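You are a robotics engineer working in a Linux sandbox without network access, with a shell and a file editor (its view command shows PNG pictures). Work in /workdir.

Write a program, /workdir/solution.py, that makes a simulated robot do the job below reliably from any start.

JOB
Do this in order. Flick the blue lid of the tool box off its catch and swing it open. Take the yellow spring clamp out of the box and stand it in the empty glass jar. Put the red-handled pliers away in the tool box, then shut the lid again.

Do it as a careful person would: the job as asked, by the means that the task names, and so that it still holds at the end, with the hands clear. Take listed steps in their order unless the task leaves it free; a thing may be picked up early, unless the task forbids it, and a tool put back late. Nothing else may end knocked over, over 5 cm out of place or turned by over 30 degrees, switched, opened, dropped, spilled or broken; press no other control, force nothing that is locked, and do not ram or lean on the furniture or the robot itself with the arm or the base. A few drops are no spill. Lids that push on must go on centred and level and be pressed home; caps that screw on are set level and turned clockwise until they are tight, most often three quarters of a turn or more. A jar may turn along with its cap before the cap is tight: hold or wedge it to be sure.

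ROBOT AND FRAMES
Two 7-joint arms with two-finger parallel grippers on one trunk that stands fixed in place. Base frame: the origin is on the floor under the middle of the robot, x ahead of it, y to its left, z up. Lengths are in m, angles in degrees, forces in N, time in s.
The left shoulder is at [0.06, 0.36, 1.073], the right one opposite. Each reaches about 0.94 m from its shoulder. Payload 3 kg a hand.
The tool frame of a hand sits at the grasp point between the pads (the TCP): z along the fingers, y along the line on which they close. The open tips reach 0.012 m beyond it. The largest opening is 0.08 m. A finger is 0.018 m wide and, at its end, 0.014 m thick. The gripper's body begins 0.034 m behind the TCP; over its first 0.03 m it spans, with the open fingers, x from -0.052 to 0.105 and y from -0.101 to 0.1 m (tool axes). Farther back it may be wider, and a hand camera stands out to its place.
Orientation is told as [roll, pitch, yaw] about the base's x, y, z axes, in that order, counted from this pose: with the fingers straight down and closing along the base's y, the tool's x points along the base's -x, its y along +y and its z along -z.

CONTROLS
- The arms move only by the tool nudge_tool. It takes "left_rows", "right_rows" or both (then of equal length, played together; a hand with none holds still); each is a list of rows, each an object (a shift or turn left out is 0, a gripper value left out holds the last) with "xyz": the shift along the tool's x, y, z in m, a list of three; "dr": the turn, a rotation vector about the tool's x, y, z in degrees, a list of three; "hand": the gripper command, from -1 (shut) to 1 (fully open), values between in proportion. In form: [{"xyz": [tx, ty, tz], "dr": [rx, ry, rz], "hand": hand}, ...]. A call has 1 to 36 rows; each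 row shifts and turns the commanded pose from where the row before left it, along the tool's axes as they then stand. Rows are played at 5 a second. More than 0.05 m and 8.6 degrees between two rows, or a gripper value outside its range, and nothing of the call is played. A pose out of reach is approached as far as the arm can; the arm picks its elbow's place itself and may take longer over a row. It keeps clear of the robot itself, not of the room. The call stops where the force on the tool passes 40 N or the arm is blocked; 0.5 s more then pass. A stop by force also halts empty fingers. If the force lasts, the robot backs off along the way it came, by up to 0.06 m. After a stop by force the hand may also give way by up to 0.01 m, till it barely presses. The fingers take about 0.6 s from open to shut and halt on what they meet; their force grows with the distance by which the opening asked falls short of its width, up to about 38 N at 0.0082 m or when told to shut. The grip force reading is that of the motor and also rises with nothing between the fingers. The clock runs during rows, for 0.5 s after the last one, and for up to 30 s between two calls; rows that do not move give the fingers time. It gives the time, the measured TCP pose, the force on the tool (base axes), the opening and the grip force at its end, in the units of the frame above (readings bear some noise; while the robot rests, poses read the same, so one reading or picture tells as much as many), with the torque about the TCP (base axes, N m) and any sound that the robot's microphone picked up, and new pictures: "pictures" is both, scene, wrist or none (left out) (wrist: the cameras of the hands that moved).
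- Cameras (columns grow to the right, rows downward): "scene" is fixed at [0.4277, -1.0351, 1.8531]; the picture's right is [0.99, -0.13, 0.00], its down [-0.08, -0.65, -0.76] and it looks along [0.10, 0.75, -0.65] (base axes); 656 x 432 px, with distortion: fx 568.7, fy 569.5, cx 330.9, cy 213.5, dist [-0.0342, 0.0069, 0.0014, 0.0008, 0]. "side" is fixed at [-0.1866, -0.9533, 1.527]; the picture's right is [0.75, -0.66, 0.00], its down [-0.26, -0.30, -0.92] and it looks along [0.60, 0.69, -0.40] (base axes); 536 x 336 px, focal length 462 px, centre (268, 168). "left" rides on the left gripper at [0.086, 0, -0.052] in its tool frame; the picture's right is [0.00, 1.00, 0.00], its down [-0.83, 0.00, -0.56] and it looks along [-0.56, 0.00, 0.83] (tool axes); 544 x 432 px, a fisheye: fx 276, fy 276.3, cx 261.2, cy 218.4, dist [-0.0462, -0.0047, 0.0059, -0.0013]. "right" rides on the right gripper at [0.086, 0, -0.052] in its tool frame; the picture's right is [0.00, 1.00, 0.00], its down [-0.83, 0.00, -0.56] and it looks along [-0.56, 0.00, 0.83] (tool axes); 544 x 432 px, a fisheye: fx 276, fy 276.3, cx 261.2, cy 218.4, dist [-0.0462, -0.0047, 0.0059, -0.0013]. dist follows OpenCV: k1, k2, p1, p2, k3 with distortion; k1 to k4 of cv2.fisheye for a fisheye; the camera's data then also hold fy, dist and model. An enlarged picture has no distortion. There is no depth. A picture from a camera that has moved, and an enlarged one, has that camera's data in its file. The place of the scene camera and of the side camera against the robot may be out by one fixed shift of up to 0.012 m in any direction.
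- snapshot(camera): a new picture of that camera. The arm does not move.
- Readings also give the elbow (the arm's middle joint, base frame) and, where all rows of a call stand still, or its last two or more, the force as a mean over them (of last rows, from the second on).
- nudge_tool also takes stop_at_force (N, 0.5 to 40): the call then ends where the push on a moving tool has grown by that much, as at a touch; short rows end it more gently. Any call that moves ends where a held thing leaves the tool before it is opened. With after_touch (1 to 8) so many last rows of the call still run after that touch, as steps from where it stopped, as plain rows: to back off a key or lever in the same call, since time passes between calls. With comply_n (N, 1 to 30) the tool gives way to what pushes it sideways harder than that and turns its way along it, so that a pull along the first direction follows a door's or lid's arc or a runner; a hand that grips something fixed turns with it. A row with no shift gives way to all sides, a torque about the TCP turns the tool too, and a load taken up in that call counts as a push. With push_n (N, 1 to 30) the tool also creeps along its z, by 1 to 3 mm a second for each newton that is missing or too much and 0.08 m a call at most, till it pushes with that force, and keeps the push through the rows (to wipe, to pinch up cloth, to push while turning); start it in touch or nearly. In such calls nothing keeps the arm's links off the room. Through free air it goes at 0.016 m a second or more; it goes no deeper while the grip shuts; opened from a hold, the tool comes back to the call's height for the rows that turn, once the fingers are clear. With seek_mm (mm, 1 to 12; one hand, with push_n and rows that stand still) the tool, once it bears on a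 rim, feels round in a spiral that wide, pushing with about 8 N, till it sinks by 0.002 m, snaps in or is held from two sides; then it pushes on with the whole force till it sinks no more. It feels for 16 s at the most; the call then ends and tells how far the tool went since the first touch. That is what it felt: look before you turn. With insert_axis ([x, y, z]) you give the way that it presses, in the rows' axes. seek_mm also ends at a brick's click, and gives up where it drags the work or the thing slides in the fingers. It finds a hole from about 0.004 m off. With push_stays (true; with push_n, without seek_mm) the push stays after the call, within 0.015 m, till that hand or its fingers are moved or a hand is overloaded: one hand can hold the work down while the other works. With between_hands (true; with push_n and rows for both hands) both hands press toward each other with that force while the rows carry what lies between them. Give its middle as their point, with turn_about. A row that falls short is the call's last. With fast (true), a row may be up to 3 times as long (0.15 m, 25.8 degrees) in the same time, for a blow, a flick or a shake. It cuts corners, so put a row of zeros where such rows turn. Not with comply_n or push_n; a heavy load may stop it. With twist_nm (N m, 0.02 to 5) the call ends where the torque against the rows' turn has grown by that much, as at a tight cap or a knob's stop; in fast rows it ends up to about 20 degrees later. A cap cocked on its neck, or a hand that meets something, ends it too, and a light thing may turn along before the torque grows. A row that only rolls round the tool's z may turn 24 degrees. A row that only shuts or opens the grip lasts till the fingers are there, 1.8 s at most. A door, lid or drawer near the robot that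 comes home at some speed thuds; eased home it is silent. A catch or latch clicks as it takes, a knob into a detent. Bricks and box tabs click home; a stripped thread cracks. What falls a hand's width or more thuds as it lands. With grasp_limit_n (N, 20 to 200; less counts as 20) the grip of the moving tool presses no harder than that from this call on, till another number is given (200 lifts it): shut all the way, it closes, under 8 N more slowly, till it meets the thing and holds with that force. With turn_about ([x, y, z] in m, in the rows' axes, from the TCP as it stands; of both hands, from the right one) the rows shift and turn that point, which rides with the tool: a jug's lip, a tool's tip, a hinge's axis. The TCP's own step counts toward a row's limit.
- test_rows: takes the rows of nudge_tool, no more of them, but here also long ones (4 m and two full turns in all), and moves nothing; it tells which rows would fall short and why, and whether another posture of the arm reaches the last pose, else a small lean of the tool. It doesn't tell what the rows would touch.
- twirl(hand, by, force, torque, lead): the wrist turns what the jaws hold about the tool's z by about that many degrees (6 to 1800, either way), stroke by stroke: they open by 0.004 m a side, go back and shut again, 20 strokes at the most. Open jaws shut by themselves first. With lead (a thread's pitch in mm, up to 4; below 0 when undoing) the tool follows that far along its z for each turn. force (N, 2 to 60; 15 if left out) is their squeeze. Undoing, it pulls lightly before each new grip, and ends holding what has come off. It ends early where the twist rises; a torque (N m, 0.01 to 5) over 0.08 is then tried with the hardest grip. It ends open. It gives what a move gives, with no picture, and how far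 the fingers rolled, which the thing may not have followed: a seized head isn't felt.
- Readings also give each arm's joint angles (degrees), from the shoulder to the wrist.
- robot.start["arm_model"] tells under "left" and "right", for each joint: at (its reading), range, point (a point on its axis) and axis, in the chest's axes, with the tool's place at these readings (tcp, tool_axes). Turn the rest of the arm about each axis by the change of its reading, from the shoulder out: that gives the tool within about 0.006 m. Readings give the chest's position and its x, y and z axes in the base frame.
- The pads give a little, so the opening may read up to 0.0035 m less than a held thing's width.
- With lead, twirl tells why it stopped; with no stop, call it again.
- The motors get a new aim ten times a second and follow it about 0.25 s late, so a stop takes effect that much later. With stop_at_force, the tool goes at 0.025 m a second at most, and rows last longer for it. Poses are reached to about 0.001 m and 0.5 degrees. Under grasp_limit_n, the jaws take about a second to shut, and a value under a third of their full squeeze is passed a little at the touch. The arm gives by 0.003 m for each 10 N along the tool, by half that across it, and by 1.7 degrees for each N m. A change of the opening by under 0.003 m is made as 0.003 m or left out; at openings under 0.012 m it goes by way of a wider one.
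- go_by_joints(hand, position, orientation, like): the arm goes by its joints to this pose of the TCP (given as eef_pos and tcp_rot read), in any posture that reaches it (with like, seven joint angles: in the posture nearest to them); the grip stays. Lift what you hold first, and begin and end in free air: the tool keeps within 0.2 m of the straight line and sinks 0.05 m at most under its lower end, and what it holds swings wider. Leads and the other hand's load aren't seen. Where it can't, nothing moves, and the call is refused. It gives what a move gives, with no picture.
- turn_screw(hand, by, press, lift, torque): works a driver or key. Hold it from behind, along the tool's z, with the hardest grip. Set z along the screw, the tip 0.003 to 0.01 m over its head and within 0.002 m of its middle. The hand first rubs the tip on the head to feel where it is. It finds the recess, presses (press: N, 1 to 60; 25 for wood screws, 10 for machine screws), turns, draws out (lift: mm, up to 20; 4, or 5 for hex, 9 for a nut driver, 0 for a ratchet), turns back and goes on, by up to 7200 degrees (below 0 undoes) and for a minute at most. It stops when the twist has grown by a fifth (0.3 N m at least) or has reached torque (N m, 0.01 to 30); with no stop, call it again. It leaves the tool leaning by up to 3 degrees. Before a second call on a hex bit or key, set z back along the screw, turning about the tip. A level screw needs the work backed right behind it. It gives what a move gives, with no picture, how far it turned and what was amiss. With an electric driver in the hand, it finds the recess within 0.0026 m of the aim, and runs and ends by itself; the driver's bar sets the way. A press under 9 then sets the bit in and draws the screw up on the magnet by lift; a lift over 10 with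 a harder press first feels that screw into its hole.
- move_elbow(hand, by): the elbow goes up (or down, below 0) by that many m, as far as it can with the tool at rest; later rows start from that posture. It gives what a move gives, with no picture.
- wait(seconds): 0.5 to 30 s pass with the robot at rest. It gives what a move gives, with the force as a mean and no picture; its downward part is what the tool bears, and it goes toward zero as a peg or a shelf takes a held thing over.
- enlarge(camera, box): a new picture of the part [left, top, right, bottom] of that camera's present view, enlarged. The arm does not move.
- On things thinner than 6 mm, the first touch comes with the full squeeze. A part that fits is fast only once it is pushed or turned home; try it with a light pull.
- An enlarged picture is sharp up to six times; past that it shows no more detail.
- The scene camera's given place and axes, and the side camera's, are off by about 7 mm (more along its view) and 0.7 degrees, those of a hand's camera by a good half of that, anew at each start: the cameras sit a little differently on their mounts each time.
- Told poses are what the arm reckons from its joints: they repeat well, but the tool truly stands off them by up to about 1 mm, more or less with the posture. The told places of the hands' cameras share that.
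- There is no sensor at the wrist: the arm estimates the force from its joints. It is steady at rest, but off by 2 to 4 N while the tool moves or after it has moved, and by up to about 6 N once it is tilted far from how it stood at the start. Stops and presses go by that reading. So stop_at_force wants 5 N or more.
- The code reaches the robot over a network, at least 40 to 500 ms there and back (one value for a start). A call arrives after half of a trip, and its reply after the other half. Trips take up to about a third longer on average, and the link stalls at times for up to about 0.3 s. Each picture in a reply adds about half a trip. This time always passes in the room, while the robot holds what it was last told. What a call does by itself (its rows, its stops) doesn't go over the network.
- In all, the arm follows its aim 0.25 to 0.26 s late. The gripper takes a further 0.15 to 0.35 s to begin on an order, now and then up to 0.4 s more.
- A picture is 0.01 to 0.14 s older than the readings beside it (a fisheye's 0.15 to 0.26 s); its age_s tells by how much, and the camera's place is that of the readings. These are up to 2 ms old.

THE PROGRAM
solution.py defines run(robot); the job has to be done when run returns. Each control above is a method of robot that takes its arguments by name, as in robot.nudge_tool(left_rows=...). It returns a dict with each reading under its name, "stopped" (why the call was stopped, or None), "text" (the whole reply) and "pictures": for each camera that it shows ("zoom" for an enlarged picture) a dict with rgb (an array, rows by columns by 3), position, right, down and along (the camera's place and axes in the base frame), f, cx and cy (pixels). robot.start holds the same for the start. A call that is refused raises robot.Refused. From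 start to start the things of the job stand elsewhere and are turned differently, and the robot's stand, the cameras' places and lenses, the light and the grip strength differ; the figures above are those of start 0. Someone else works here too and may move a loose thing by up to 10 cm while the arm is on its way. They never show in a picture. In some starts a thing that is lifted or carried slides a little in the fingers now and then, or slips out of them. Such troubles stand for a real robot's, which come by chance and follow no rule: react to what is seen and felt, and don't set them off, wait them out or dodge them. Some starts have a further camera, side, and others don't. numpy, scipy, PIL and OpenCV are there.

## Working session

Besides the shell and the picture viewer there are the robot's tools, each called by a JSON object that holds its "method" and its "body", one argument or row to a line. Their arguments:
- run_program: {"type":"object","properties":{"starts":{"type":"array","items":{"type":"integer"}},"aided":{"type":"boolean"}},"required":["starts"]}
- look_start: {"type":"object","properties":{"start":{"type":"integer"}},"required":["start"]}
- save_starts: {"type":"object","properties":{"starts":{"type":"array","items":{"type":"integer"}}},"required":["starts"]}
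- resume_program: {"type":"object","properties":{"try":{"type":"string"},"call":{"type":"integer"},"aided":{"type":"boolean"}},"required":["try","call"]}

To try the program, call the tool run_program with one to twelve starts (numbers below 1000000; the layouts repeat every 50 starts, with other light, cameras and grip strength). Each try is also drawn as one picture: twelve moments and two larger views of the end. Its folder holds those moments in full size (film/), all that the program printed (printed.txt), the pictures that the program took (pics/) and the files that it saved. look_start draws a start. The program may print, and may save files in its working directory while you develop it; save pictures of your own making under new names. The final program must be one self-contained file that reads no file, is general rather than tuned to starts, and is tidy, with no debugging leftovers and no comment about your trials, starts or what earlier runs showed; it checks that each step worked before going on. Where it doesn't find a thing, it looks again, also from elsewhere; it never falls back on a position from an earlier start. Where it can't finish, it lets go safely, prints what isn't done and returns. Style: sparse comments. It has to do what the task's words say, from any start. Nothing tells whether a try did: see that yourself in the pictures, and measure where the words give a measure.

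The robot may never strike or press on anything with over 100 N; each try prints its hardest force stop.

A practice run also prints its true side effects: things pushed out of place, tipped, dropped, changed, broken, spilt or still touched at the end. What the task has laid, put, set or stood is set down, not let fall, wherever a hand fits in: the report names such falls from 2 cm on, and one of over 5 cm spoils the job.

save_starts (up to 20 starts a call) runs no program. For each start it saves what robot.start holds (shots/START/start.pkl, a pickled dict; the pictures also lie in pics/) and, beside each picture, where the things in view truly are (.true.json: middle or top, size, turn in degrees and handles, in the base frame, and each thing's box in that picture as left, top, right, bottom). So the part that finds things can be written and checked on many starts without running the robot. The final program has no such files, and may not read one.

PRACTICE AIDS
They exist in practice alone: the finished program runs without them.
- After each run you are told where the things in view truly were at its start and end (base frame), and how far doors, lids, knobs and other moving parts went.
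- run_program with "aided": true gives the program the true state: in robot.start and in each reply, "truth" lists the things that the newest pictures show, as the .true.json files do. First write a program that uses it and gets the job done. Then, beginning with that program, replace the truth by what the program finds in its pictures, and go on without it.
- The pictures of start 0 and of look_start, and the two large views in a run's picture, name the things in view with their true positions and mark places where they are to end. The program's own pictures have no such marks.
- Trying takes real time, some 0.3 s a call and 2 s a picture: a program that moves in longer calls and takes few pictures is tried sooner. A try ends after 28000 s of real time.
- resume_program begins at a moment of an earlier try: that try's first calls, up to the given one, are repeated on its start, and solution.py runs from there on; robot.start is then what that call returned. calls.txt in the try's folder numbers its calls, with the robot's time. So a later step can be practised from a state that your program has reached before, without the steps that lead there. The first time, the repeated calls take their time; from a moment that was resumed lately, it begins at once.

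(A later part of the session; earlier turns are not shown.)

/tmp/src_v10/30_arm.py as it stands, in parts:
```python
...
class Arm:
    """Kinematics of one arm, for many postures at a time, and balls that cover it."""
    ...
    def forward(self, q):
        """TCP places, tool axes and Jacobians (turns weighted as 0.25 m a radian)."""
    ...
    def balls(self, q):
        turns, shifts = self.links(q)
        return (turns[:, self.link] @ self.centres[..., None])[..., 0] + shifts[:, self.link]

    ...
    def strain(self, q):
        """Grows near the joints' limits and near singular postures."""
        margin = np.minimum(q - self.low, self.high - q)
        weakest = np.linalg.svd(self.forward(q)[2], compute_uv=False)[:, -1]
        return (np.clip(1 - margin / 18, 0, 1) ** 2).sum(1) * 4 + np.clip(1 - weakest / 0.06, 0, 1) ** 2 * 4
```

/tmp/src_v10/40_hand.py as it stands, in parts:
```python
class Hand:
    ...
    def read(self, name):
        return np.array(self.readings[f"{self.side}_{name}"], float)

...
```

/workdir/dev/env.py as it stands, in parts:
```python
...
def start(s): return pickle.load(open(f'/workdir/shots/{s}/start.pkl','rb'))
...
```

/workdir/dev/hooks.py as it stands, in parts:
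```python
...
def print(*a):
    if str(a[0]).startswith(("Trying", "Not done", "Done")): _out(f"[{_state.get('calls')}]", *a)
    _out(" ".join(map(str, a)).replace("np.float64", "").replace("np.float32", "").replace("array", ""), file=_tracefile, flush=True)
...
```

{"method": "run_program", "body": {
  "starts": [7036,7037,7038,7039,7040,7041,7042,7043,7044,7045,7028,7026]
}}

```text
start 7036: the program ran to its end; ended at 217 s after 105 calls; force stops 0; side effects: none; picture: runs/064_start7036/film.png
truly, at the start (base frame, m): tool box lid middle [0.679, 0.0, 0.987], turned to -0.0 degrees (shut 0.0, open 105.0); preserving jar middle [0.567, -0.38, 0.876], turned 178.0 degrees; pliers middle [0.636, 0.327, 0.828], turned -171.0 degrees; cheese safe right door middle [0.439, 0.57, 1.3], turned to 0.0 degrees (shut 0.0, open 95.0)
truly, at the end (base frame, m): tool box lid middle [0.679, -0.002, 0.987], turned to -0.0 degrees (shut 0.0, open 105.0); spring clamp middle [0.582, -0.397, 0.904], turned -33.0 degrees; preserving jar middle [0.566, -0.382, 0.876], turned -178.0 degrees; pliers middle [0.679, 0.005, 0.832], turned -130.0 degrees; cheese safe right door middle [0.439, 0.57, 1.3], turned to 0.0 degrees (shut 0.0, open 95.0); cheese safe left door middle [0.141, 0.57, 1.3], turned to 0.0 degrees (shut 0.0, open 95.0)
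truly, parts that move: tool box lid turns from 0 (shut) to 105 (open) degrees: -0 at the start, -0 to 104.9 on the way, -0 at the end; cheese safe right door turns from 0 (shut) to 95 (open) degrees: 0 at the start, 0 to 0 on the way, 0 at the end; cheese safe left door turns from 0 (shut) to 95 (open) degrees: 0 at the start, 0 to 0 on the way, 0 at the end; left hot plate heat dial turns from 210 (shut) to 0 (open) degrees: 210 at the start, 210 to 210 on the way, 210 at the end; jam table spoon drawer slides from 0 (shut) to 352 (open) mm: 0 at the start, 0 to 0 on the way, 0 at the end; jam table lid drawer slides from 0 (shut) to 352 (open) mm: 0 at the start, 0 to 0 on the way, 0 at the end; raisins tin lid turns from 0 (shut) to 105 (open) degrees: -0 at the start, -0 to -0 on the way, -0 at the end; vanilla tin lid turns from 0 (shut) to 105 (open) degrees: -0 at the start, -0 to -0 on the way, -0 at the end
Done.

start 7037: the program ran to its end; ended at 203 s after 102 calls; force stops 0; side effects: none; picture: runs/064_start7037/film.png
truly, at the start (base frame, m): tool box lid middle [0.729, 0.0, 0.987], turned to -0.0 degrees (shut 0.0, open 105.0); preserving jar middle [0.6, -0.535, 0.876], turned -59.0 degrees; pliers middle [0.707, 0.35, 0.828], turned -59.0 degrees; cheese safe right door middle [0.489, 0.57, 1.3], turned to 0.0 degrees (shut 0.0, open 95.0)
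truly, at the end (base frame, m): tool box lid middle [0.728, -0.002, 0.987], turned to -0.0 degrees (shut 0.0, open 105.0); spring clamp middle [0.608, -0.556, 0.904], turned -71.0 degrees; preserving jar middle [0.601, -0.536, 0.876], turned -59.0 degrees; pliers middle [0.731, -0.009, 0.832], turned 42.0 degrees; tool box top [0.729, -0.002, 0.824], turned -90.0 degrees; cheese safe right door middle [0.489, 0.57, 1.3], turned to 0.0 degrees (shut 0.0, open 95.0); cheese safe left door middle [0.191, 0.57, 1.3], turned to 0.0 degrees (shut 0.0, open 95.0)
truly, parts that move: tool box lid turns from 0 (shut) to 105 (open) degrees: -0 at the start, -0 to 105 on the way, -0 at the end; cheese safe right door turns from 0 (shut) to 95 (open) degrees: 0 at the start, 0 to 0 on the way, 0 at the end; jam table spoon drawer slides from 0 (shut) to 352 (open) mm: 0 at the start, 0 to 0 on the way, 0 at the end; left hot plate heat dial turns from 210 (shut) to 0 (open) degrees: 210 at the start, 210 to 210 on the way, 210 at the end; jam table lid drawer slides from 0 (shut) to 352 (open) mm: 0 at the start, 0 to 0 on the way, 0 at the end; raisins tin lid turns from 0 (shut) to 105 (open) degrees: -0 at the start, -0 to -0 on the way, -0 at the end; vanilla tin lid turns from 0 (shut) to 105 (open) degrees: -0 at the start, -0 to -0 on the way, -0 at the end; poppy tin lid turns from 0 (shut) to 105 (open) degrees: -0 at the start, -0 to -0 on the way, -0 at the end
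Done.

start 7038: the program ran to its end; ended at 194 s after 100 calls; force stops 0; side effects: none; picture: runs/064_start7038/film.png
truly, at the start (base frame, m): tool box lid middle [0.729, 0.0, 0.987], turned to -0.0 degrees (shut 0.0, open 105.0); preserving jar middle [0.609, -0.377, 0.876], turned 164.0 degrees; pliers middle [0.578, 0.333, 0.828], turned 88.0 degrees; cheese safe right door middle [0.489, 0.57, 1.3], turned to 0.0 degrees (shut 0.0, open 95.0)
truly, at the end (base frame, m): tool box lid middle [0.73, -0.001, 0.987], turned to -0.0 degrees (shut 0.0, open 105.0); spring clamp middle [0.62, -0.398, 0.904], turned -53.0 degrees; preserving jar middle [0.61, -0.379, 0.876], turned 168.0 degrees; pliers middle [0.739, -0.006, 0.832], turned 41.0 degrees; tool box top [0.731, -0.001, 0.824], turned -90.0 degrees; cheese safe right door middle [0.489, 0.57, 1.3], turned to 0.0 degrees (shut 0.0, open 95.0); cheese safe left door middle [0.191, 0.57, 1.3], turned to 0.0 degrees (shut 0.0, open 95.0)
truly, parts that move: tool box lid turns from 0 (shut) to 105 (open) degrees: -0 at the start, -0 to 105 on the way, -0 at the end; cheese safe right door turns from 0 (shut) to 95 (open) degrees: 0 at the start, 0 to 0 on the way, 0 at the end; cheese safe left door turns from 0 (shut) to 95 (open) degrees: 0 at the start, 0 to 0 on the way, 0 at the end; jam table spoon drawer slides from 0 (shut) to 352 (open) mm: 0 at the start, 0 to 0 on the way, 0 at the end; left hot plate heat dial turns from 210 (shut) to 0 (open) degrees: 210 at the start, 210 to 210 on the way, 210 at the end; jam table lid drawer slides from 0 (shut) to 352 (open) mm: 0 at the start, 0 to 0 on the way, 0 at the end; raisins tin lid turns from 0 (shut)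 to 105 (open) degrees: -0 at the start, -0 to -0 on the way, -0 at the end; vanilla tin lid turns from 0 (shut) to 105 (open) degrees: -0 at the start, -0 to -0 on the way, -0 at the end
Done.

start 7039: the program ran to its end; ended at 195 s after 110 calls; force stops 0; side effects: none; picture: runs/064_start7039/film.png
truly, at the start (base frame, m): tool box lid middle [0.629, 0.0, 0.987], turned to -0.0 degrees (shut 0.0, open 105.0); preserving jar middle [0.586, -0.492, 0.876], turned -155.0 degrees; pliers middle [0.549, 0.349, 0.828], turned 2.0 degrees; cheese safe right door middle [0.389, 0.57, 1.3], turned to 0.0 degrees (shut 0.0, open 95.0); cinnamon tin middle [1.04, 0.238, 1.357], turned -93.0 degrees; slow cooker lid middle [0.913, 0.09, 1.025], turned -90.0 degrees; cinnamon tin lid middle [1.039, 0.238, 1.42], turned to -0.0 degrees (shut 0.0, open 105.0); salt tin middle [1.04, 0.362, 1.357], turned -94.0 degrees
truly, at the end (base frame, m): tool box lid middle [0.629, -0.001, 0.987], turned to -0.0 degrees (shut 0.0, open 105.0); spring clamp middle [0.59, -0.512, 0.904], turned -86.0 degrees; preserving jar middle [0.586, -0.491, 0.876], turned -154.0 degrees; pliers middle [0.642, -0.01, 0.832], turned 34.0 degrees; tool box top [0.63, -0.001, 0.824], turned -90.0 degrees; cheese safe right door middle [0.389, 0.57, 1.3], turned to 0.0 degrees (shut 0.0, open 95.0); cheese safe left door middle [0.091, 0.57, 1.3], turned to 0.0 degrees (shut 0.0, open 95.0)
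truly, parts that move: tool box lid turns from 0 (shut) to 105 (open) degrees: -0 at the start, -0 to 105 on the way, -0 at the end; cheese safe right door turns from 0 (shut) to 95 (open) degrees: 0 at the start, 0 to 0 on the way, 0 at the end; cinnamon tin lid turns from 0 (shut) to 105 (open) degrees: -0 at the start, -0 to -0 on the way, -0 at the end; cheese safe left door turns from 0 (shut) to 95 (open) degrees: 0 at the start, 0 to 0 on the way, 0 at the end; slow cooker heat dial turns from 210 (shut) to 0 (open) degrees: 210 at the start, 210 to 210 on the way, 210 at the end; jam table spoon drawer slides from 0 (shut) to 352 (open) mm: 0 at the start, 0 to 0 on the way, 0 at the end; left hot plate heat dial turns from 210 (shut) to 0 (open) degrees: 210 at the start, 210 to 210 on the way, 210 at the end; jam table lid drawer slides from 0 (shut) to 352 (open) mm: 0 at the start, 0 to 0 on the way, 0 at the end
Done.

start 7040: the program ran to its end; ended at 266 s after 113 calls; force stops 0; side effects: none; picture: runs/064_start7040/film.png
truly, at the start (base frame, m): tool box lid middle [0.679, 0.0, 0.987], turned to -0.0 degrees (shut 0.0, open 105.0); preserving jar middle [0.659, -0.283, 0.876], turned -72.0 degrees; pliers middle [0.602, 0.497, 0.828], turned -7.0 degrees; cheese safe right door middle [0.439, 0.57, 1.3], turned to 0.0 degrees (shut 0.0, open 95.0)
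truly, at the end (base frame, m): tool box lid middle [0.677, 0.002, 0.987], turned to -0.0 degrees (shut 0.0, open 105.0); spring clamp middle [0.673, -0.298, 0.904], turned -47.0 degrees; preserving jar middle [0.659, -0.283, 0.876], turned -71.0 degrees; pliers middle [0.688, -0.008, 0.832], turned 34.0 degrees; tool box top [0.678, 0.002, 0.824], turned -90.0 degrees; cheese safe right door middle [0.439, 0.57, 1.3], turned to 0.0 degrees (shut 0.0, open 95.0); cheese safe left door middle [0.141, 0.57, 1.3], turned to 0.0 degrees (shut 0.0, open 95.0); wheel of hard cheese middle [0.26, 0.69, 1.096], turned 180.0 degrees
truly, parts that move: tool box lid turns from 0 (shut) to 105 (open) degrees: -0 at the start, -0 to 105 on the way, -0 at the end; cheese safe right door turns from 0 (shut) to 95 (open) degrees: 0 at the start, 0 to 0 on the way, 0 at the end; cheese safe left door turns from 0 (shut) to 95 (open) degrees: 0 at the start, 0 to 0 on the way, 0 at the end; jam table spoon drawer slides from 0 (shut) to 352 (open) mm: 0 at the start, 0 to 0 on the way, 0 at the end; left hot plate heat dial turns from 210 (shut) to 0 (open) degrees: 210 at the start, 210 to 210 on the way, 210 at the end; jam table lid drawer slides from 0 (shut) to 352 (open) mm: 0 at the start, 0 to 0 on the way, 0 at the end; raisins tin lid turns from 0 (shut) to 105 (open) degrees: -0 at the start, -0 to -0 on the way, -0 at the end; vanilla tin lid turns from 0 (shut) to 105 (open) degrees: -0 at the start, -0 to -0 on the way, -0 at the end
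Trying to put the pliers in the box: the fingers closed badly on the pliers.
Done.

start 7041: the program ran to its end; ended at 189 s after 104 calls; force stops 0; side effects: none; picture: runs/064_start7041/film.png
truly, at the start (base frame, m): tool box lid middle [0.729, 0.0, 0.987], turned to -0.0 degrees (shut 0.0, open 105.0); preserving jar middle [0.668, -0.339, 0.876], turned -8.0 degrees; pliers middle [0.703, 0.369, 0.828], turned -24.0 degrees; cheese safe right door middle [0.489, 0.57, 1.3], turned to 0.0 degrees (shut 0.0, open 95.0)
truly, at the end (base frame, m): tool box lid middle [0.729, 0.0, 0.987], turned to -0.0 degrees (shut 0.0, open 105.0); spring clamp middle [0.681, -0.357, 0.904], turned -61.0 degrees; preserving jar middle [0.669, -0.339, 0.876], turned -9.0 degrees; pliers middle [0.729, -0.007, 0.832], turned -42.0 degrees; cheese safe left door middle [0.191, 0.57, 1.3], turned to 0.0 degrees (shut 0.0, open 95.0); cheese safe right door middle [0.489, 0.57, 1.3], turned to 0.0 degrees (shut 0.0, open 95.0)
truly, parts that move: tool box lid turns from 0 (shut) to 105 (open) degrees: -0 at the start, -0 to 105 on the way, -0 at the end; cheese safe right door turns from 0 (shut) to 95 (open) degrees: 0 at the start, 0 to 0 on the way, 0 at the end; cheese safe left door turns from 0 (shut) to 95 (open) degrees: 0 at the start, 0 to 0 on the way, 0 at the end; slow cooker heat dial turns from 210 (shut) to 0 (open) degrees: 210 at the start, 210 to 210 on the way, 210 at the end; jam table spoon drawer slides from 0 (shut) to 352 (open) mm: 0 at the start, 0 to 0 on the way, 0 at the end; left hot plate heat dial turns from 210 (shut) to 0 (open) degrees: 210 at the start, 210 to 210 on the way, 210 at the end; jam table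 lid drawer slides from 0 (shut) to 352 (open) mm: 0 at the start, 0 to 0 on the way, 0 at the end; raisins tin lid turns from 0 (shut) to 105 (open) degrees: -0 at the start, -0 to -0 on the way, -0 at the end
Done.

start 7042: the program ran to its end; ended at 206 s after 98 calls; force stops 0; side effects: none; picture: runs/064_start7042/film.png
truly, at the start (base frame, m): tool box lid middle [0.679, 0.0, 0.987], turned to -0.0 degrees (shut 0.0, open 105.0); preserving jar middle [0.647, -0.442, 0.876], turned 107.0 degrees; pliers middle [0.665, 0.454, 0.828], turned 41.0 degrees; cheese safe right door middle [0.439, 0.57, 1.3], turned to 0.0 degrees (shut 0.0, open 95.0)
truly, at the end (base frame, m): tool box lid middle [0.679, 0.002, 0.987], turned to -0.0 degrees (shut 0.0, open 105.0); spring clamp middle [0.659, -0.46, 0.905], turned -53.0 degrees; preserving jar middle [0.647, -0.443, 0.876], turned 107.0 degrees; pliers middle [0.674, -0.001, 0.832], turned -42.0 degrees; cheese safe right door middle [0.439, 0.57, 1.3], turned to 0.0 degrees (shut 0.0, open 95.0); cheese safe left door middle [0.141, 0.57, 1.3], turned to 0.0 degrees (shut 0.0, open 95.0)
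truly, parts that move: tool box lid turns from 0 (shut) to 105 (open) degrees: -0 at the start, -0 to 105 on the way, -0 at the end; cheese safe right door turns from 0 (shut) to 95 (open) degrees: 0 at the start, 0 to 0 on the way, 0 at the end; slow cooker heat dial turns from 210 (shut) to 0 (open) degrees: 210 at the start, 210 to 210 on the way, 210 at the end; left hot plate heat dial turns from 210 (shut) to 0 (open) degrees: 210 at the start, 210 to 210 on the way, 210 at the end; raisins tin lid turns from 0 (shut) to 105 (open) degrees: -0 at the start, -0 to -0 on the way, -0 at the end; vanilla tin lid turns from 0 (shut) to 105 (open) degrees: -0 at the start, -0 to -0 on the way, -0 at the end; poppy tin lid turns from 0 (shut) to 105 (open) degrees: -0 at the start, -0 to -0 on the way, -0 at the end; right hot plate heat dial turns from 210 (shut) to 0 (open) degrees: 210 at the start, 210 to 210 on the way, 210 at the end
Done.

start 7043: the program ran to its end; ended at 374 s after 176 calls; force stops 0; side effects: none; picture: runs/064_start7043/film.png
truly, at the start (base frame, m): tool box lid middle [0.515, -0.445, 0.987], turned to -0.0 degrees (shut 0.0, open 105.0); preserving jar middle [0.125, -0.807, 0.876], turned -148.0 degrees; pliers middle [0.87, -0.046, 0.828], turned -176.0 degrees; cheese safe right door middle [0.749, 0.128, 1.3], turned to 0.0 degrees (shut 0.0, open 95.0); cheese safe left door middle [0.538, 0.339, 1.3], turned to 0.0 degrees (shut 0.0, open 95.0); raisins tin middle [0.799, -0.742, 1.357], turned -130.0 degrees; poppy tin middle [0.711, -0.83, 1.357], turned -140.0 degrees
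truly, at the end (base frame, m): tool box lid middle [0.516, -0.446, 0.987], turned to -0.0 degrees (shut 0.0, open 105.0); spring clamp middle [0.116, -0.827, 0.904], turned -95.0 degrees; preserving jar middle [0.125, -0.808, 0.876], turned -146.0 degrees; pliers middle [0.528, -0.451, 0.832], turned 86.0 degrees; cheese safe left door middle [0.538, 0.339, 1.3], turned to 0.0 degrees (shut 0.0, open 95.0); cheese safe right door middle [0.749, 0.128, 1.3], turned to 0.0 degrees (shut 0.0, open 95.0)
truly, parts that move: tool box lid turns from 0 (shut) to 105 (open) degrees: -0 at the start, -0 to 105 on the way, -0 at the end; cheese safe right door turns from 0 (shut) to 95 (open) degrees: 0 at the start, 0 to 0 on the way, 0 at the end; cheese safe left door turns from 0 (shut) to 95 (open) degrees: 0 at the start, 0 to 0 on the way, 0 at the end; left hot plate heat dial turns from 210 (shut) to 0 (open) degrees: 210 at the start, 210 to 210 on the way, 210 at the end; right hot plate heat dial turns from 210 (shut) to 0 (open) degrees: 210 at the start, 210 to 210 on the way, 210 at the end; slow cooker heat dial turns from 210 (shut) to 0 (open) degrees: 210 at the start, 210 to 210 on the way, 210 at the end; raisins tin lid turns from 0 (shut) to 105 (open) degrees: -0 at the start, -0 to -0 on the way, -0 at the end; vanilla tin lid turns from 0 (shut) to 105 (open) degrees: -0 at the start, -0 to -0 on the way, -0 at the end
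Trying to open the lid: it found no way there; nothing moved.
Trying to put the pliers in the box: the fingers closed badly on the pliers.
Done.

start 7044: the program ran to its end; ended at 198 s after 101 calls; force stops 0; side effects: none; picture: runs/064_start7044/film.png
truly, at the start (base frame, m): tool box lid middle [0.629, 0.05, 0.987], turned to -0.0 degrees (shut 0.0, open 105.0); preserving jar middle [0.557, -0.238, 0.876], turned 3.0 degrees; pliers middle [0.506, 0.363, 0.828], turned -70.0 degrees; cheese safe right door middle [0.389, 0.62, 1.3], turned to 0.0 degrees (shut 0.0, open 95.0)
truly, at the end (base frame, m): tool box lid middle [0.629, 0.05, 0.987], turned to -0.0 degrees (shut 0.0, open 105.0); spring clamp middle [0.573, -0.251, 0.904], turned -43.0 degrees; preserving jar middle [0.556, -0.239, 0.876], turned 2.0 degrees; cheese safe right door middle [0.389, 0.62, 1.3], turned to 0.0 degrees (shut 0.0, open 95.0)
truly, parts that move: tool box lid turns from 0 (shut) to 105 (open) degrees: -0 at the start, -0 to 105 on the way, -0 at the end; cheese safe right door turns from 0 (shut) to 95 (open) degrees: 0 at the start, 0 to 0 on the way, 0 at the end; cheese safe left door turns from 0 (shut) to 95 (open) degrees: 0 at the start, 0 to 0 on the way, 0 at the end; left hot plate heat dial turns from 210 (shut) to 0 (open) degrees: 210 at the start, 210 to 210 on the way, 210 at the end; raisins tin lid turns from 0 (shut) to 105 (open) degrees: -0 at the start, -0 to -0 on the way, -0 at the end; vanilla tin lid turns from 0 (shut) to 105 (open) degrees: -0 at the start, -0 to -0 on the way, -0 at the end; poppy tin lid turns from 0 (shut) to 105 (open) degrees: -0 at the start, -0 to -0 on the way, -0 at the end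; slow cooker heat dial turns from 210 (shut) to 0 (open) degrees: 210 at the start, 210 to 210 on the way, 210 at the end
Done.

start 7045: the program ran to its end; ended at 247 s after 111 calls; force stops 0; side effects: none; picture: runs/064_start7045/film.png
truly, at the start (base frame, m): tool box lid middle [0.679, 0.0, 0.987], turned to -0.0 degrees (shut 0.0, open 105.0); preserving jar middle [0.631, -0.491, 0.876], turned -104.0 degrees; pliers middle [0.614, 0.253, 0.828], turned -171.0 degrees; cheese safe right door middle [0.439, 0.57, 1.3], turned to 0.0 degrees (shut 0.0, open 95.0)
truly, at the end (base frame, m): tool box lid middle [0.678, -0.002, 0.987], turned to -0.0 degrees (shut 0.0, open 105.0); spring clamp middle [0.637, -0.511, 0.904], turned -66.0 degrees; preserving jar middle [0.631, -0.491, 0.876], turned -104.0 degrees; pliers middle [0.674, 0.004, 0.832], turned -129.0 degrees; tool box top [0.679, -0.002, 0.824], turned -90.0 degrees; cheese safe right door middle [0.439, 0.57, 1.3], turned to 0.0 degrees (shut 0.0, open 95.0)
truly, parts that move: tool box lid turns from 0 (shut) to 105 (open) degrees: -0 at the start, -0 to 104.8 on the way, -0 at the end; cheese safe right door turns from 0 (shut) to 95 (open) degrees: 0 at the start, 0 to 0 on the way, 0 at the end; jam table spoon drawer slides from 0 (shut) to 352 (open) mm: 0 at the start, 0 to 0 on the way, 0 at the end; left hot plate heat dial turns from 210 (shut) to 0 (open) degrees: 210 at the start, 210 to 210 on the way, 210 at the end; jam table lid drawer slides from 0 (shut) to 352 (open) mm: 0 at the start, 0 to 0 on the way, 0 at the end; raisins tin lid turns from 0 (shut) to 105 (open) degrees: -0 at the start, -0 to -0 on the way, -0 at the end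; vanilla tin lid turns from 0 (shut) to 105 (open) degrees: -0 at the start, -0 to -0 on the way, -0 at the end; poppy tin lid turns from 0 (shut) to 105 (open) degrees: -0 at the start, -0 to -0 on the way, -0 at the end
Done.

start 7028: the program ran to its end; ended at 244 s after 128 calls; force stops 0; side effects: none; picture: runs/064_start7028/film.png
truly, at the start (base frame, m): tool box lid middle [0.729, 0.0, 0.987], turned to -0.0 degrees (shut 0.0, open 105.0); preserving jar middle [0.642, -0.432, 0.876], turned -63.0 degrees; pliers middle [0.643, 0.529, 0.828], turned -61.0 degrees; cheese safe right door middle [0.489, 0.57, 1.3], turned to 0.0 degrees (shut 0.0, open 95.0)
truly, at the end (base frame, m): tool box lid middle [0.732, -0.001, 0.987], turned to -0.0 degrees (shut 0.0, open 105.0); spring clamp middle [0.654, -0.448, 0.904], turned -49.0 degrees; preserving jar middle [0.642, -0.431, 0.876], turned -62.0 degrees; pliers middle [0.745, 0.004, 0.832], turned 132.0 degrees; cheese safe right door middle [0.489, 0.57, 1.3], turned to 0.0 degrees (shut 0.0, open 95.0); cheese safe left door middle [0.191, 0.57, 1.3], turned to 0.0 degrees (shut 0.0, open 95.0)
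truly, parts that move: tool box lid turns from 0 (shut) to 105 (open) degrees: -0 at the start, -0 to 104.5 on the way, -0 at the end; cheese safe right door turns from 0 (shut) to 95 (open) degrees: 0 at the start, 0 to 0 on the way, 0 at the end; cheese safe left door turns from 0 (shut) to 95 (open) degrees: 0 at the start, 0 to 0 on the way, 0 at the end; left hot plate heat dial turns from 210 (shut) to 0 (open) degrees: 210 at the start, 210 to 210 on the way, 210 at the end; raisins tin lid turns from 0 (shut) to 105 (open) degrees: -0 at the start, -0 to -0 on the way, -0 at the end; vanilla tin lid turns from 0 (shut) to 105 (open) degrees: -0 at the start, -0 to -0 on the way, -0 at the end; poppy tin lid turns from 0 (shut) to 105 (open) degrees: -0 at the start, -0 to -0 on the way, -0 at the end; right hot plate heat dial turns from 210 (shut) to 0 (open) degrees: 210 at the start, 210 to 210 on the way, 210 at the end
Done.

start 7026: the program ran to its end; ended at 203 s after 100 calls; force stops 0; side effects: none; picture: runs/064_start7026/film.png
truly, at the start (base frame, m): tool box lid middle [0.629, 0.05, 0.987], turned to -0.0 degrees (shut 0.0, open 105.0); preserving jar middle [0.531, -0.332, 0.876], turned -17.0 degrees; pliers middle [0.581, 0.59, 0.828], turned 146.0 degrees; cheese safe right door middle [0.389, 0.62, 1.3], turned to 0.0 degrees (shut 0.0, open 95.0)
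truly, at the end (base frame, m): tool box lid middle [0.629, 0.05, 0.987], turned to -0.0 degrees (shut 0.0, open 105.0); spring clamp middle [0.545, -0.35, 0.905], turned -69.0 degrees; preserving jar middle [0.531, -0.334, 0.876], turned -20.0 degrees; pliers middle [0.62, 0.058, 0.832], turned -137.0 degrees; tool box top [0.63, 0.05, 0.824], turned -90.0 degrees; cheese safe right door middle [0.389, 0.62, 1.3], turned to 0.0 degrees (shut 0.0, open 95.0)
truly, parts that move: tool box lid turns from 0 (shut) to 105 (open) degrees: -0 at the start, -0 to 105 on the way, -0 at the end; cheese safe right door turns from 0 (shut) to 95 (open) degrees: 0 at the start, 0 to 0 on the way, 0 at the end; cheese safe left door turns from 0 (shut) to 95 (open) degrees: 0 at the start, 0 to 0 on the way, 0 at the end; slow cooker heat dial turns from 210 (shut) to 0 (open) degrees: 210 at the start, 210 to 210 on the way, 210 at the end; left hot plate heat dial turns from 210 (shut) to 0 (open) degrees: 210 at the start, 210 to 210 on the way, 210 at the end; raisins tin lid turns from 0 (shut) to 105 (open) degrees: -0 at the start, -0 to -0 on the way, -0 at the end; vanilla tin lid turns from 0 (shut) to 105 (open) degrees: -0 at the start, -0 to -0 on the way, -0 at the end; poppy tin lid turns from 0 (shut) to 105 (open) degrees: -0 at the start, -0 to -0 on the way, -0 at the end
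Done.
```

```bash
cd /workdir; cat dev/ends.py; cmp solution.py /tmp/solution_v10.py && echo same; ls runs/064_start7044/pics/*.png | tail -8; cat runs/064_start7044/printed.txt
```

```text
import sys,glob,cv2,numpy as np
ims=[]
for d in sorted(sum([glob.glob(f'/workdir/runs/{p}*') for p in sys.argv[1:]],[])):
    im=cv2.imread(d+'/film.png')[400:600,960:1280].copy()
    im=cv2.resize(im,None,fx=1.25,fy=1.25,interpolation=cv2.INTER_CUBIC)
    cv2.putText(im,d.split('start')[-1],(300,20),0,0.7,(0,255,255),2); ims.append(im)
ims+=[np.zeros_like(ims[0])]*(-len(ims)%4)
cv2.imwrite('/workdir/pics/ends.png',np.vstack([np.hstack(ims[i:i+4]) for i in range(0,len(ims),4)]))
same
runs/064_start7044/pics/086_left.png
runs/064_start7044/pics/089_left.png
runs/064_start7044/pics/095_left.png
runs/064_start7044/pics/097_left.png
runs/064_start7044/pics/099_left.png
runs/064_start7044/pics/106_left.png
runs/064_start7044/pics/110_left.png
runs/064_start7044/pics/125_left.png
Done.
```

View /workdir/runs/064_start7044/film.png

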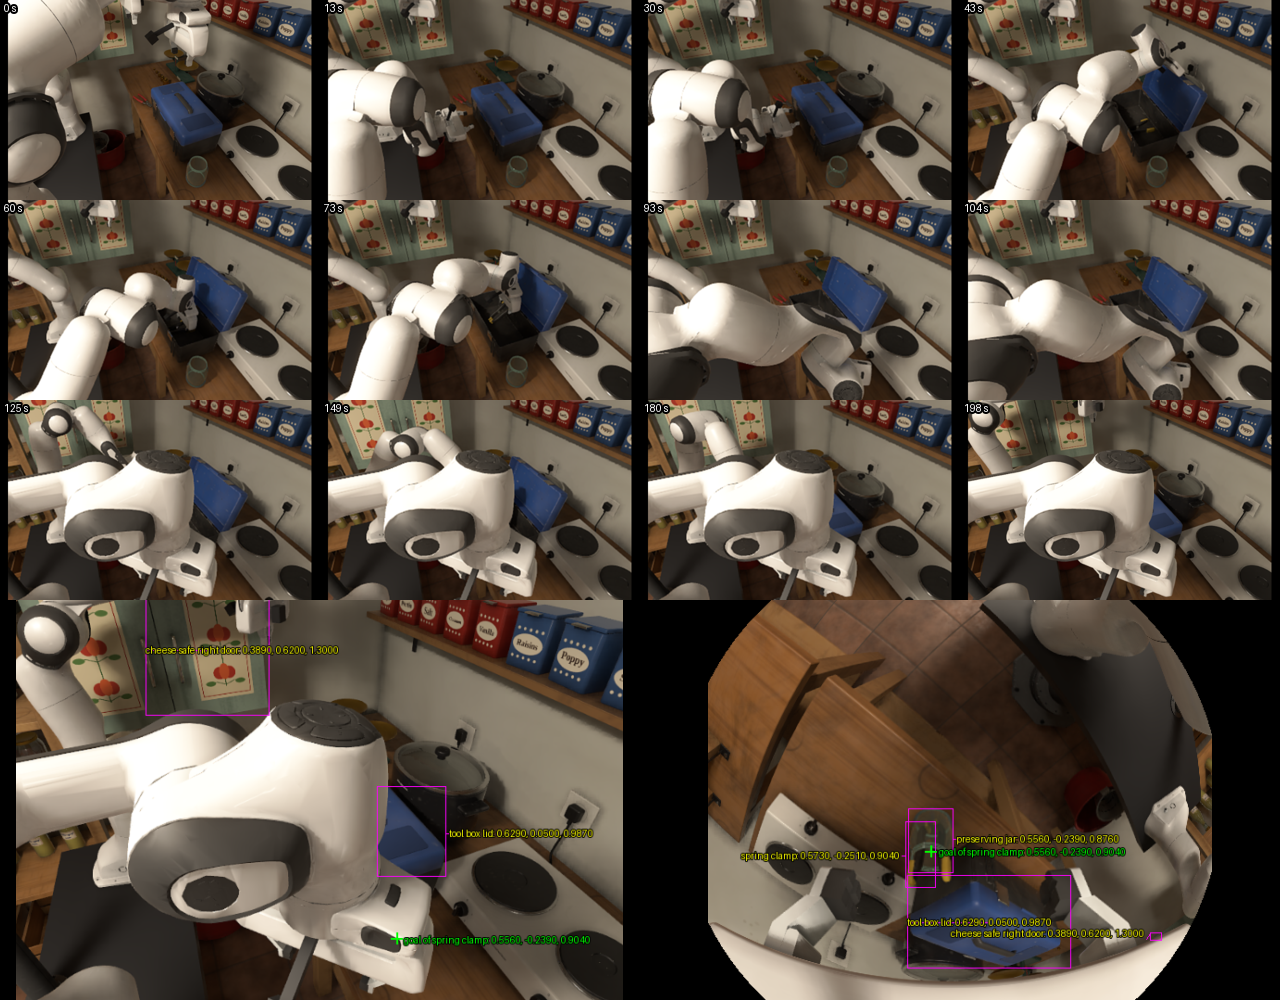

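View /workdir/runs/064_start7044/pics/106_left.png

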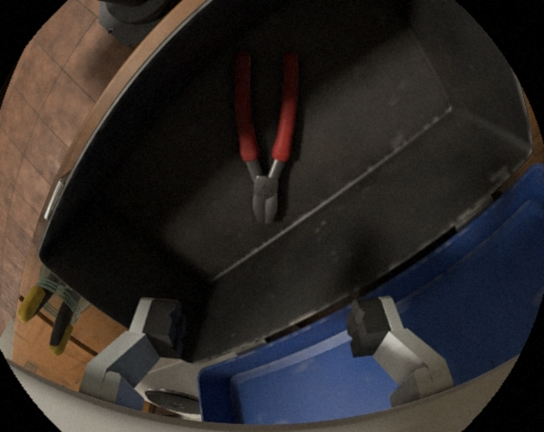

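```bash
cd /workdir; python dev/fake.py 43 v 2>&1 | head -8 | cut -c1-200; python - <<'E'
exec(open('/workdir/dev/env.py').read())
st=start(43); a=Arm(st,'right'); print(a.low,a.high)
for q in ([128,-42,-87,169,-104,129,-20],[110,-65,-78,158,-88,104,-17],[86,-6,-39,168,-88,94,-17],[82,22,-42,162,-93,75,-1]):
    q=np.array([q],float); print(a.strain(q), a.forward(q)[0], a.balls(q)[0][-6:].round(3).tolist())
E
```

```text
  plan open_lid 13 ['right', 'left'] ('left', array([  94.,   36.,  -28.,  108., -144.,   48.,   -8.]), None, array([ 0.4405, -0.3622,  0.975 ]))
  plan open_lid 54 ['right'] ('right', array([ -6., -51.,  -1., 143.,  -1.,  88., -52.]), None, array([ 0.34, -0.4 ,  1.2 ]))
  plan open_lid 13 ['left'] ('left', array([  96.,   36.,  -30.,  108., -144.,   48.,   -7.]), None, array([ 0.4405, -0.3622,  0.975 ]))
  plan open_lid 12 ['right', 'left'] ('right', array([106.,  17., -58., 165., -86.,  90.,  -6.]), '', array([ 0.5987, -0.5277,  1.1815]))
  plan open_lid 54 ['left'] ('left', array([ 37., -37.,  -4., 115.,  -3., 102.,  78.]), None, array([0.34, 0.2 , 1.33]))
  plan open_lid 12 ['right'] ('right', array([ -32.,   30.,   70.,  166., -105.,  130.,  -10.]), '', array([ 0.5987, -0.5277,  1.1815]))
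  plan move_clamp 34 ['right', 'left'] ('right', array([-125.,    5.,   35.,  111.,   24.,   67., -100.]), np.float64(0.0), array([ 0.075, -0.807,  0.944]))
  plan move_clamp 6 ['right'] ('right', array([-106.,   59.,  112.,  134.,  -53.,   83.,   77.]), None, array([ 0.5026, -0.4316,  1.06  ]))
[-164.  -99. -164.    6. -164.  -33. -209.] [164.  99. 164. 174. 164. 179. 119.]
[2.0864] [[ 0.386  -0.3111  0.9613]] [[0.168, -0.235, 1.021], [0.202, -0.203, 1.038], [0.222, -0.183, 1.048], [0.211, -0.13, 0.965], [0.249, -0.169, 0.964], [0.287, -0.209, 0.964]]
[0.0494] [[ 0.3956 -0.2634  0.9154]] [[0.25, -0.23, 1.102], [0.298, -0.228, 1.117], [0.327, -0.226, 1.126], [0.324, -0.128, 1.115], [0.34, -0.157, 1.072], [0.355, -0.187, 1.028]]
[1.7778] [[ 0.3876 -0.3096  0.9643]] [[0.171, -0.232, 1.028], [0.205, -0.199, 1.042], [0.226, -0.179, 1.051], [0.212, -0.129, 0.966], [0.251, -0.168, 0.966], [0.289, -0.208, 0.966]]
[0.4444] [[ 0.4183 -0.3485  0.8836]] [[0.215, -0.261, 0.973], [0.25, -0.225, 0.973], [0.271, -0.204, 0.973], [0.239, -0.171, 0.885], [0.278, -0.21, 0.885], [0.317, -0.249, 0.885]]
```

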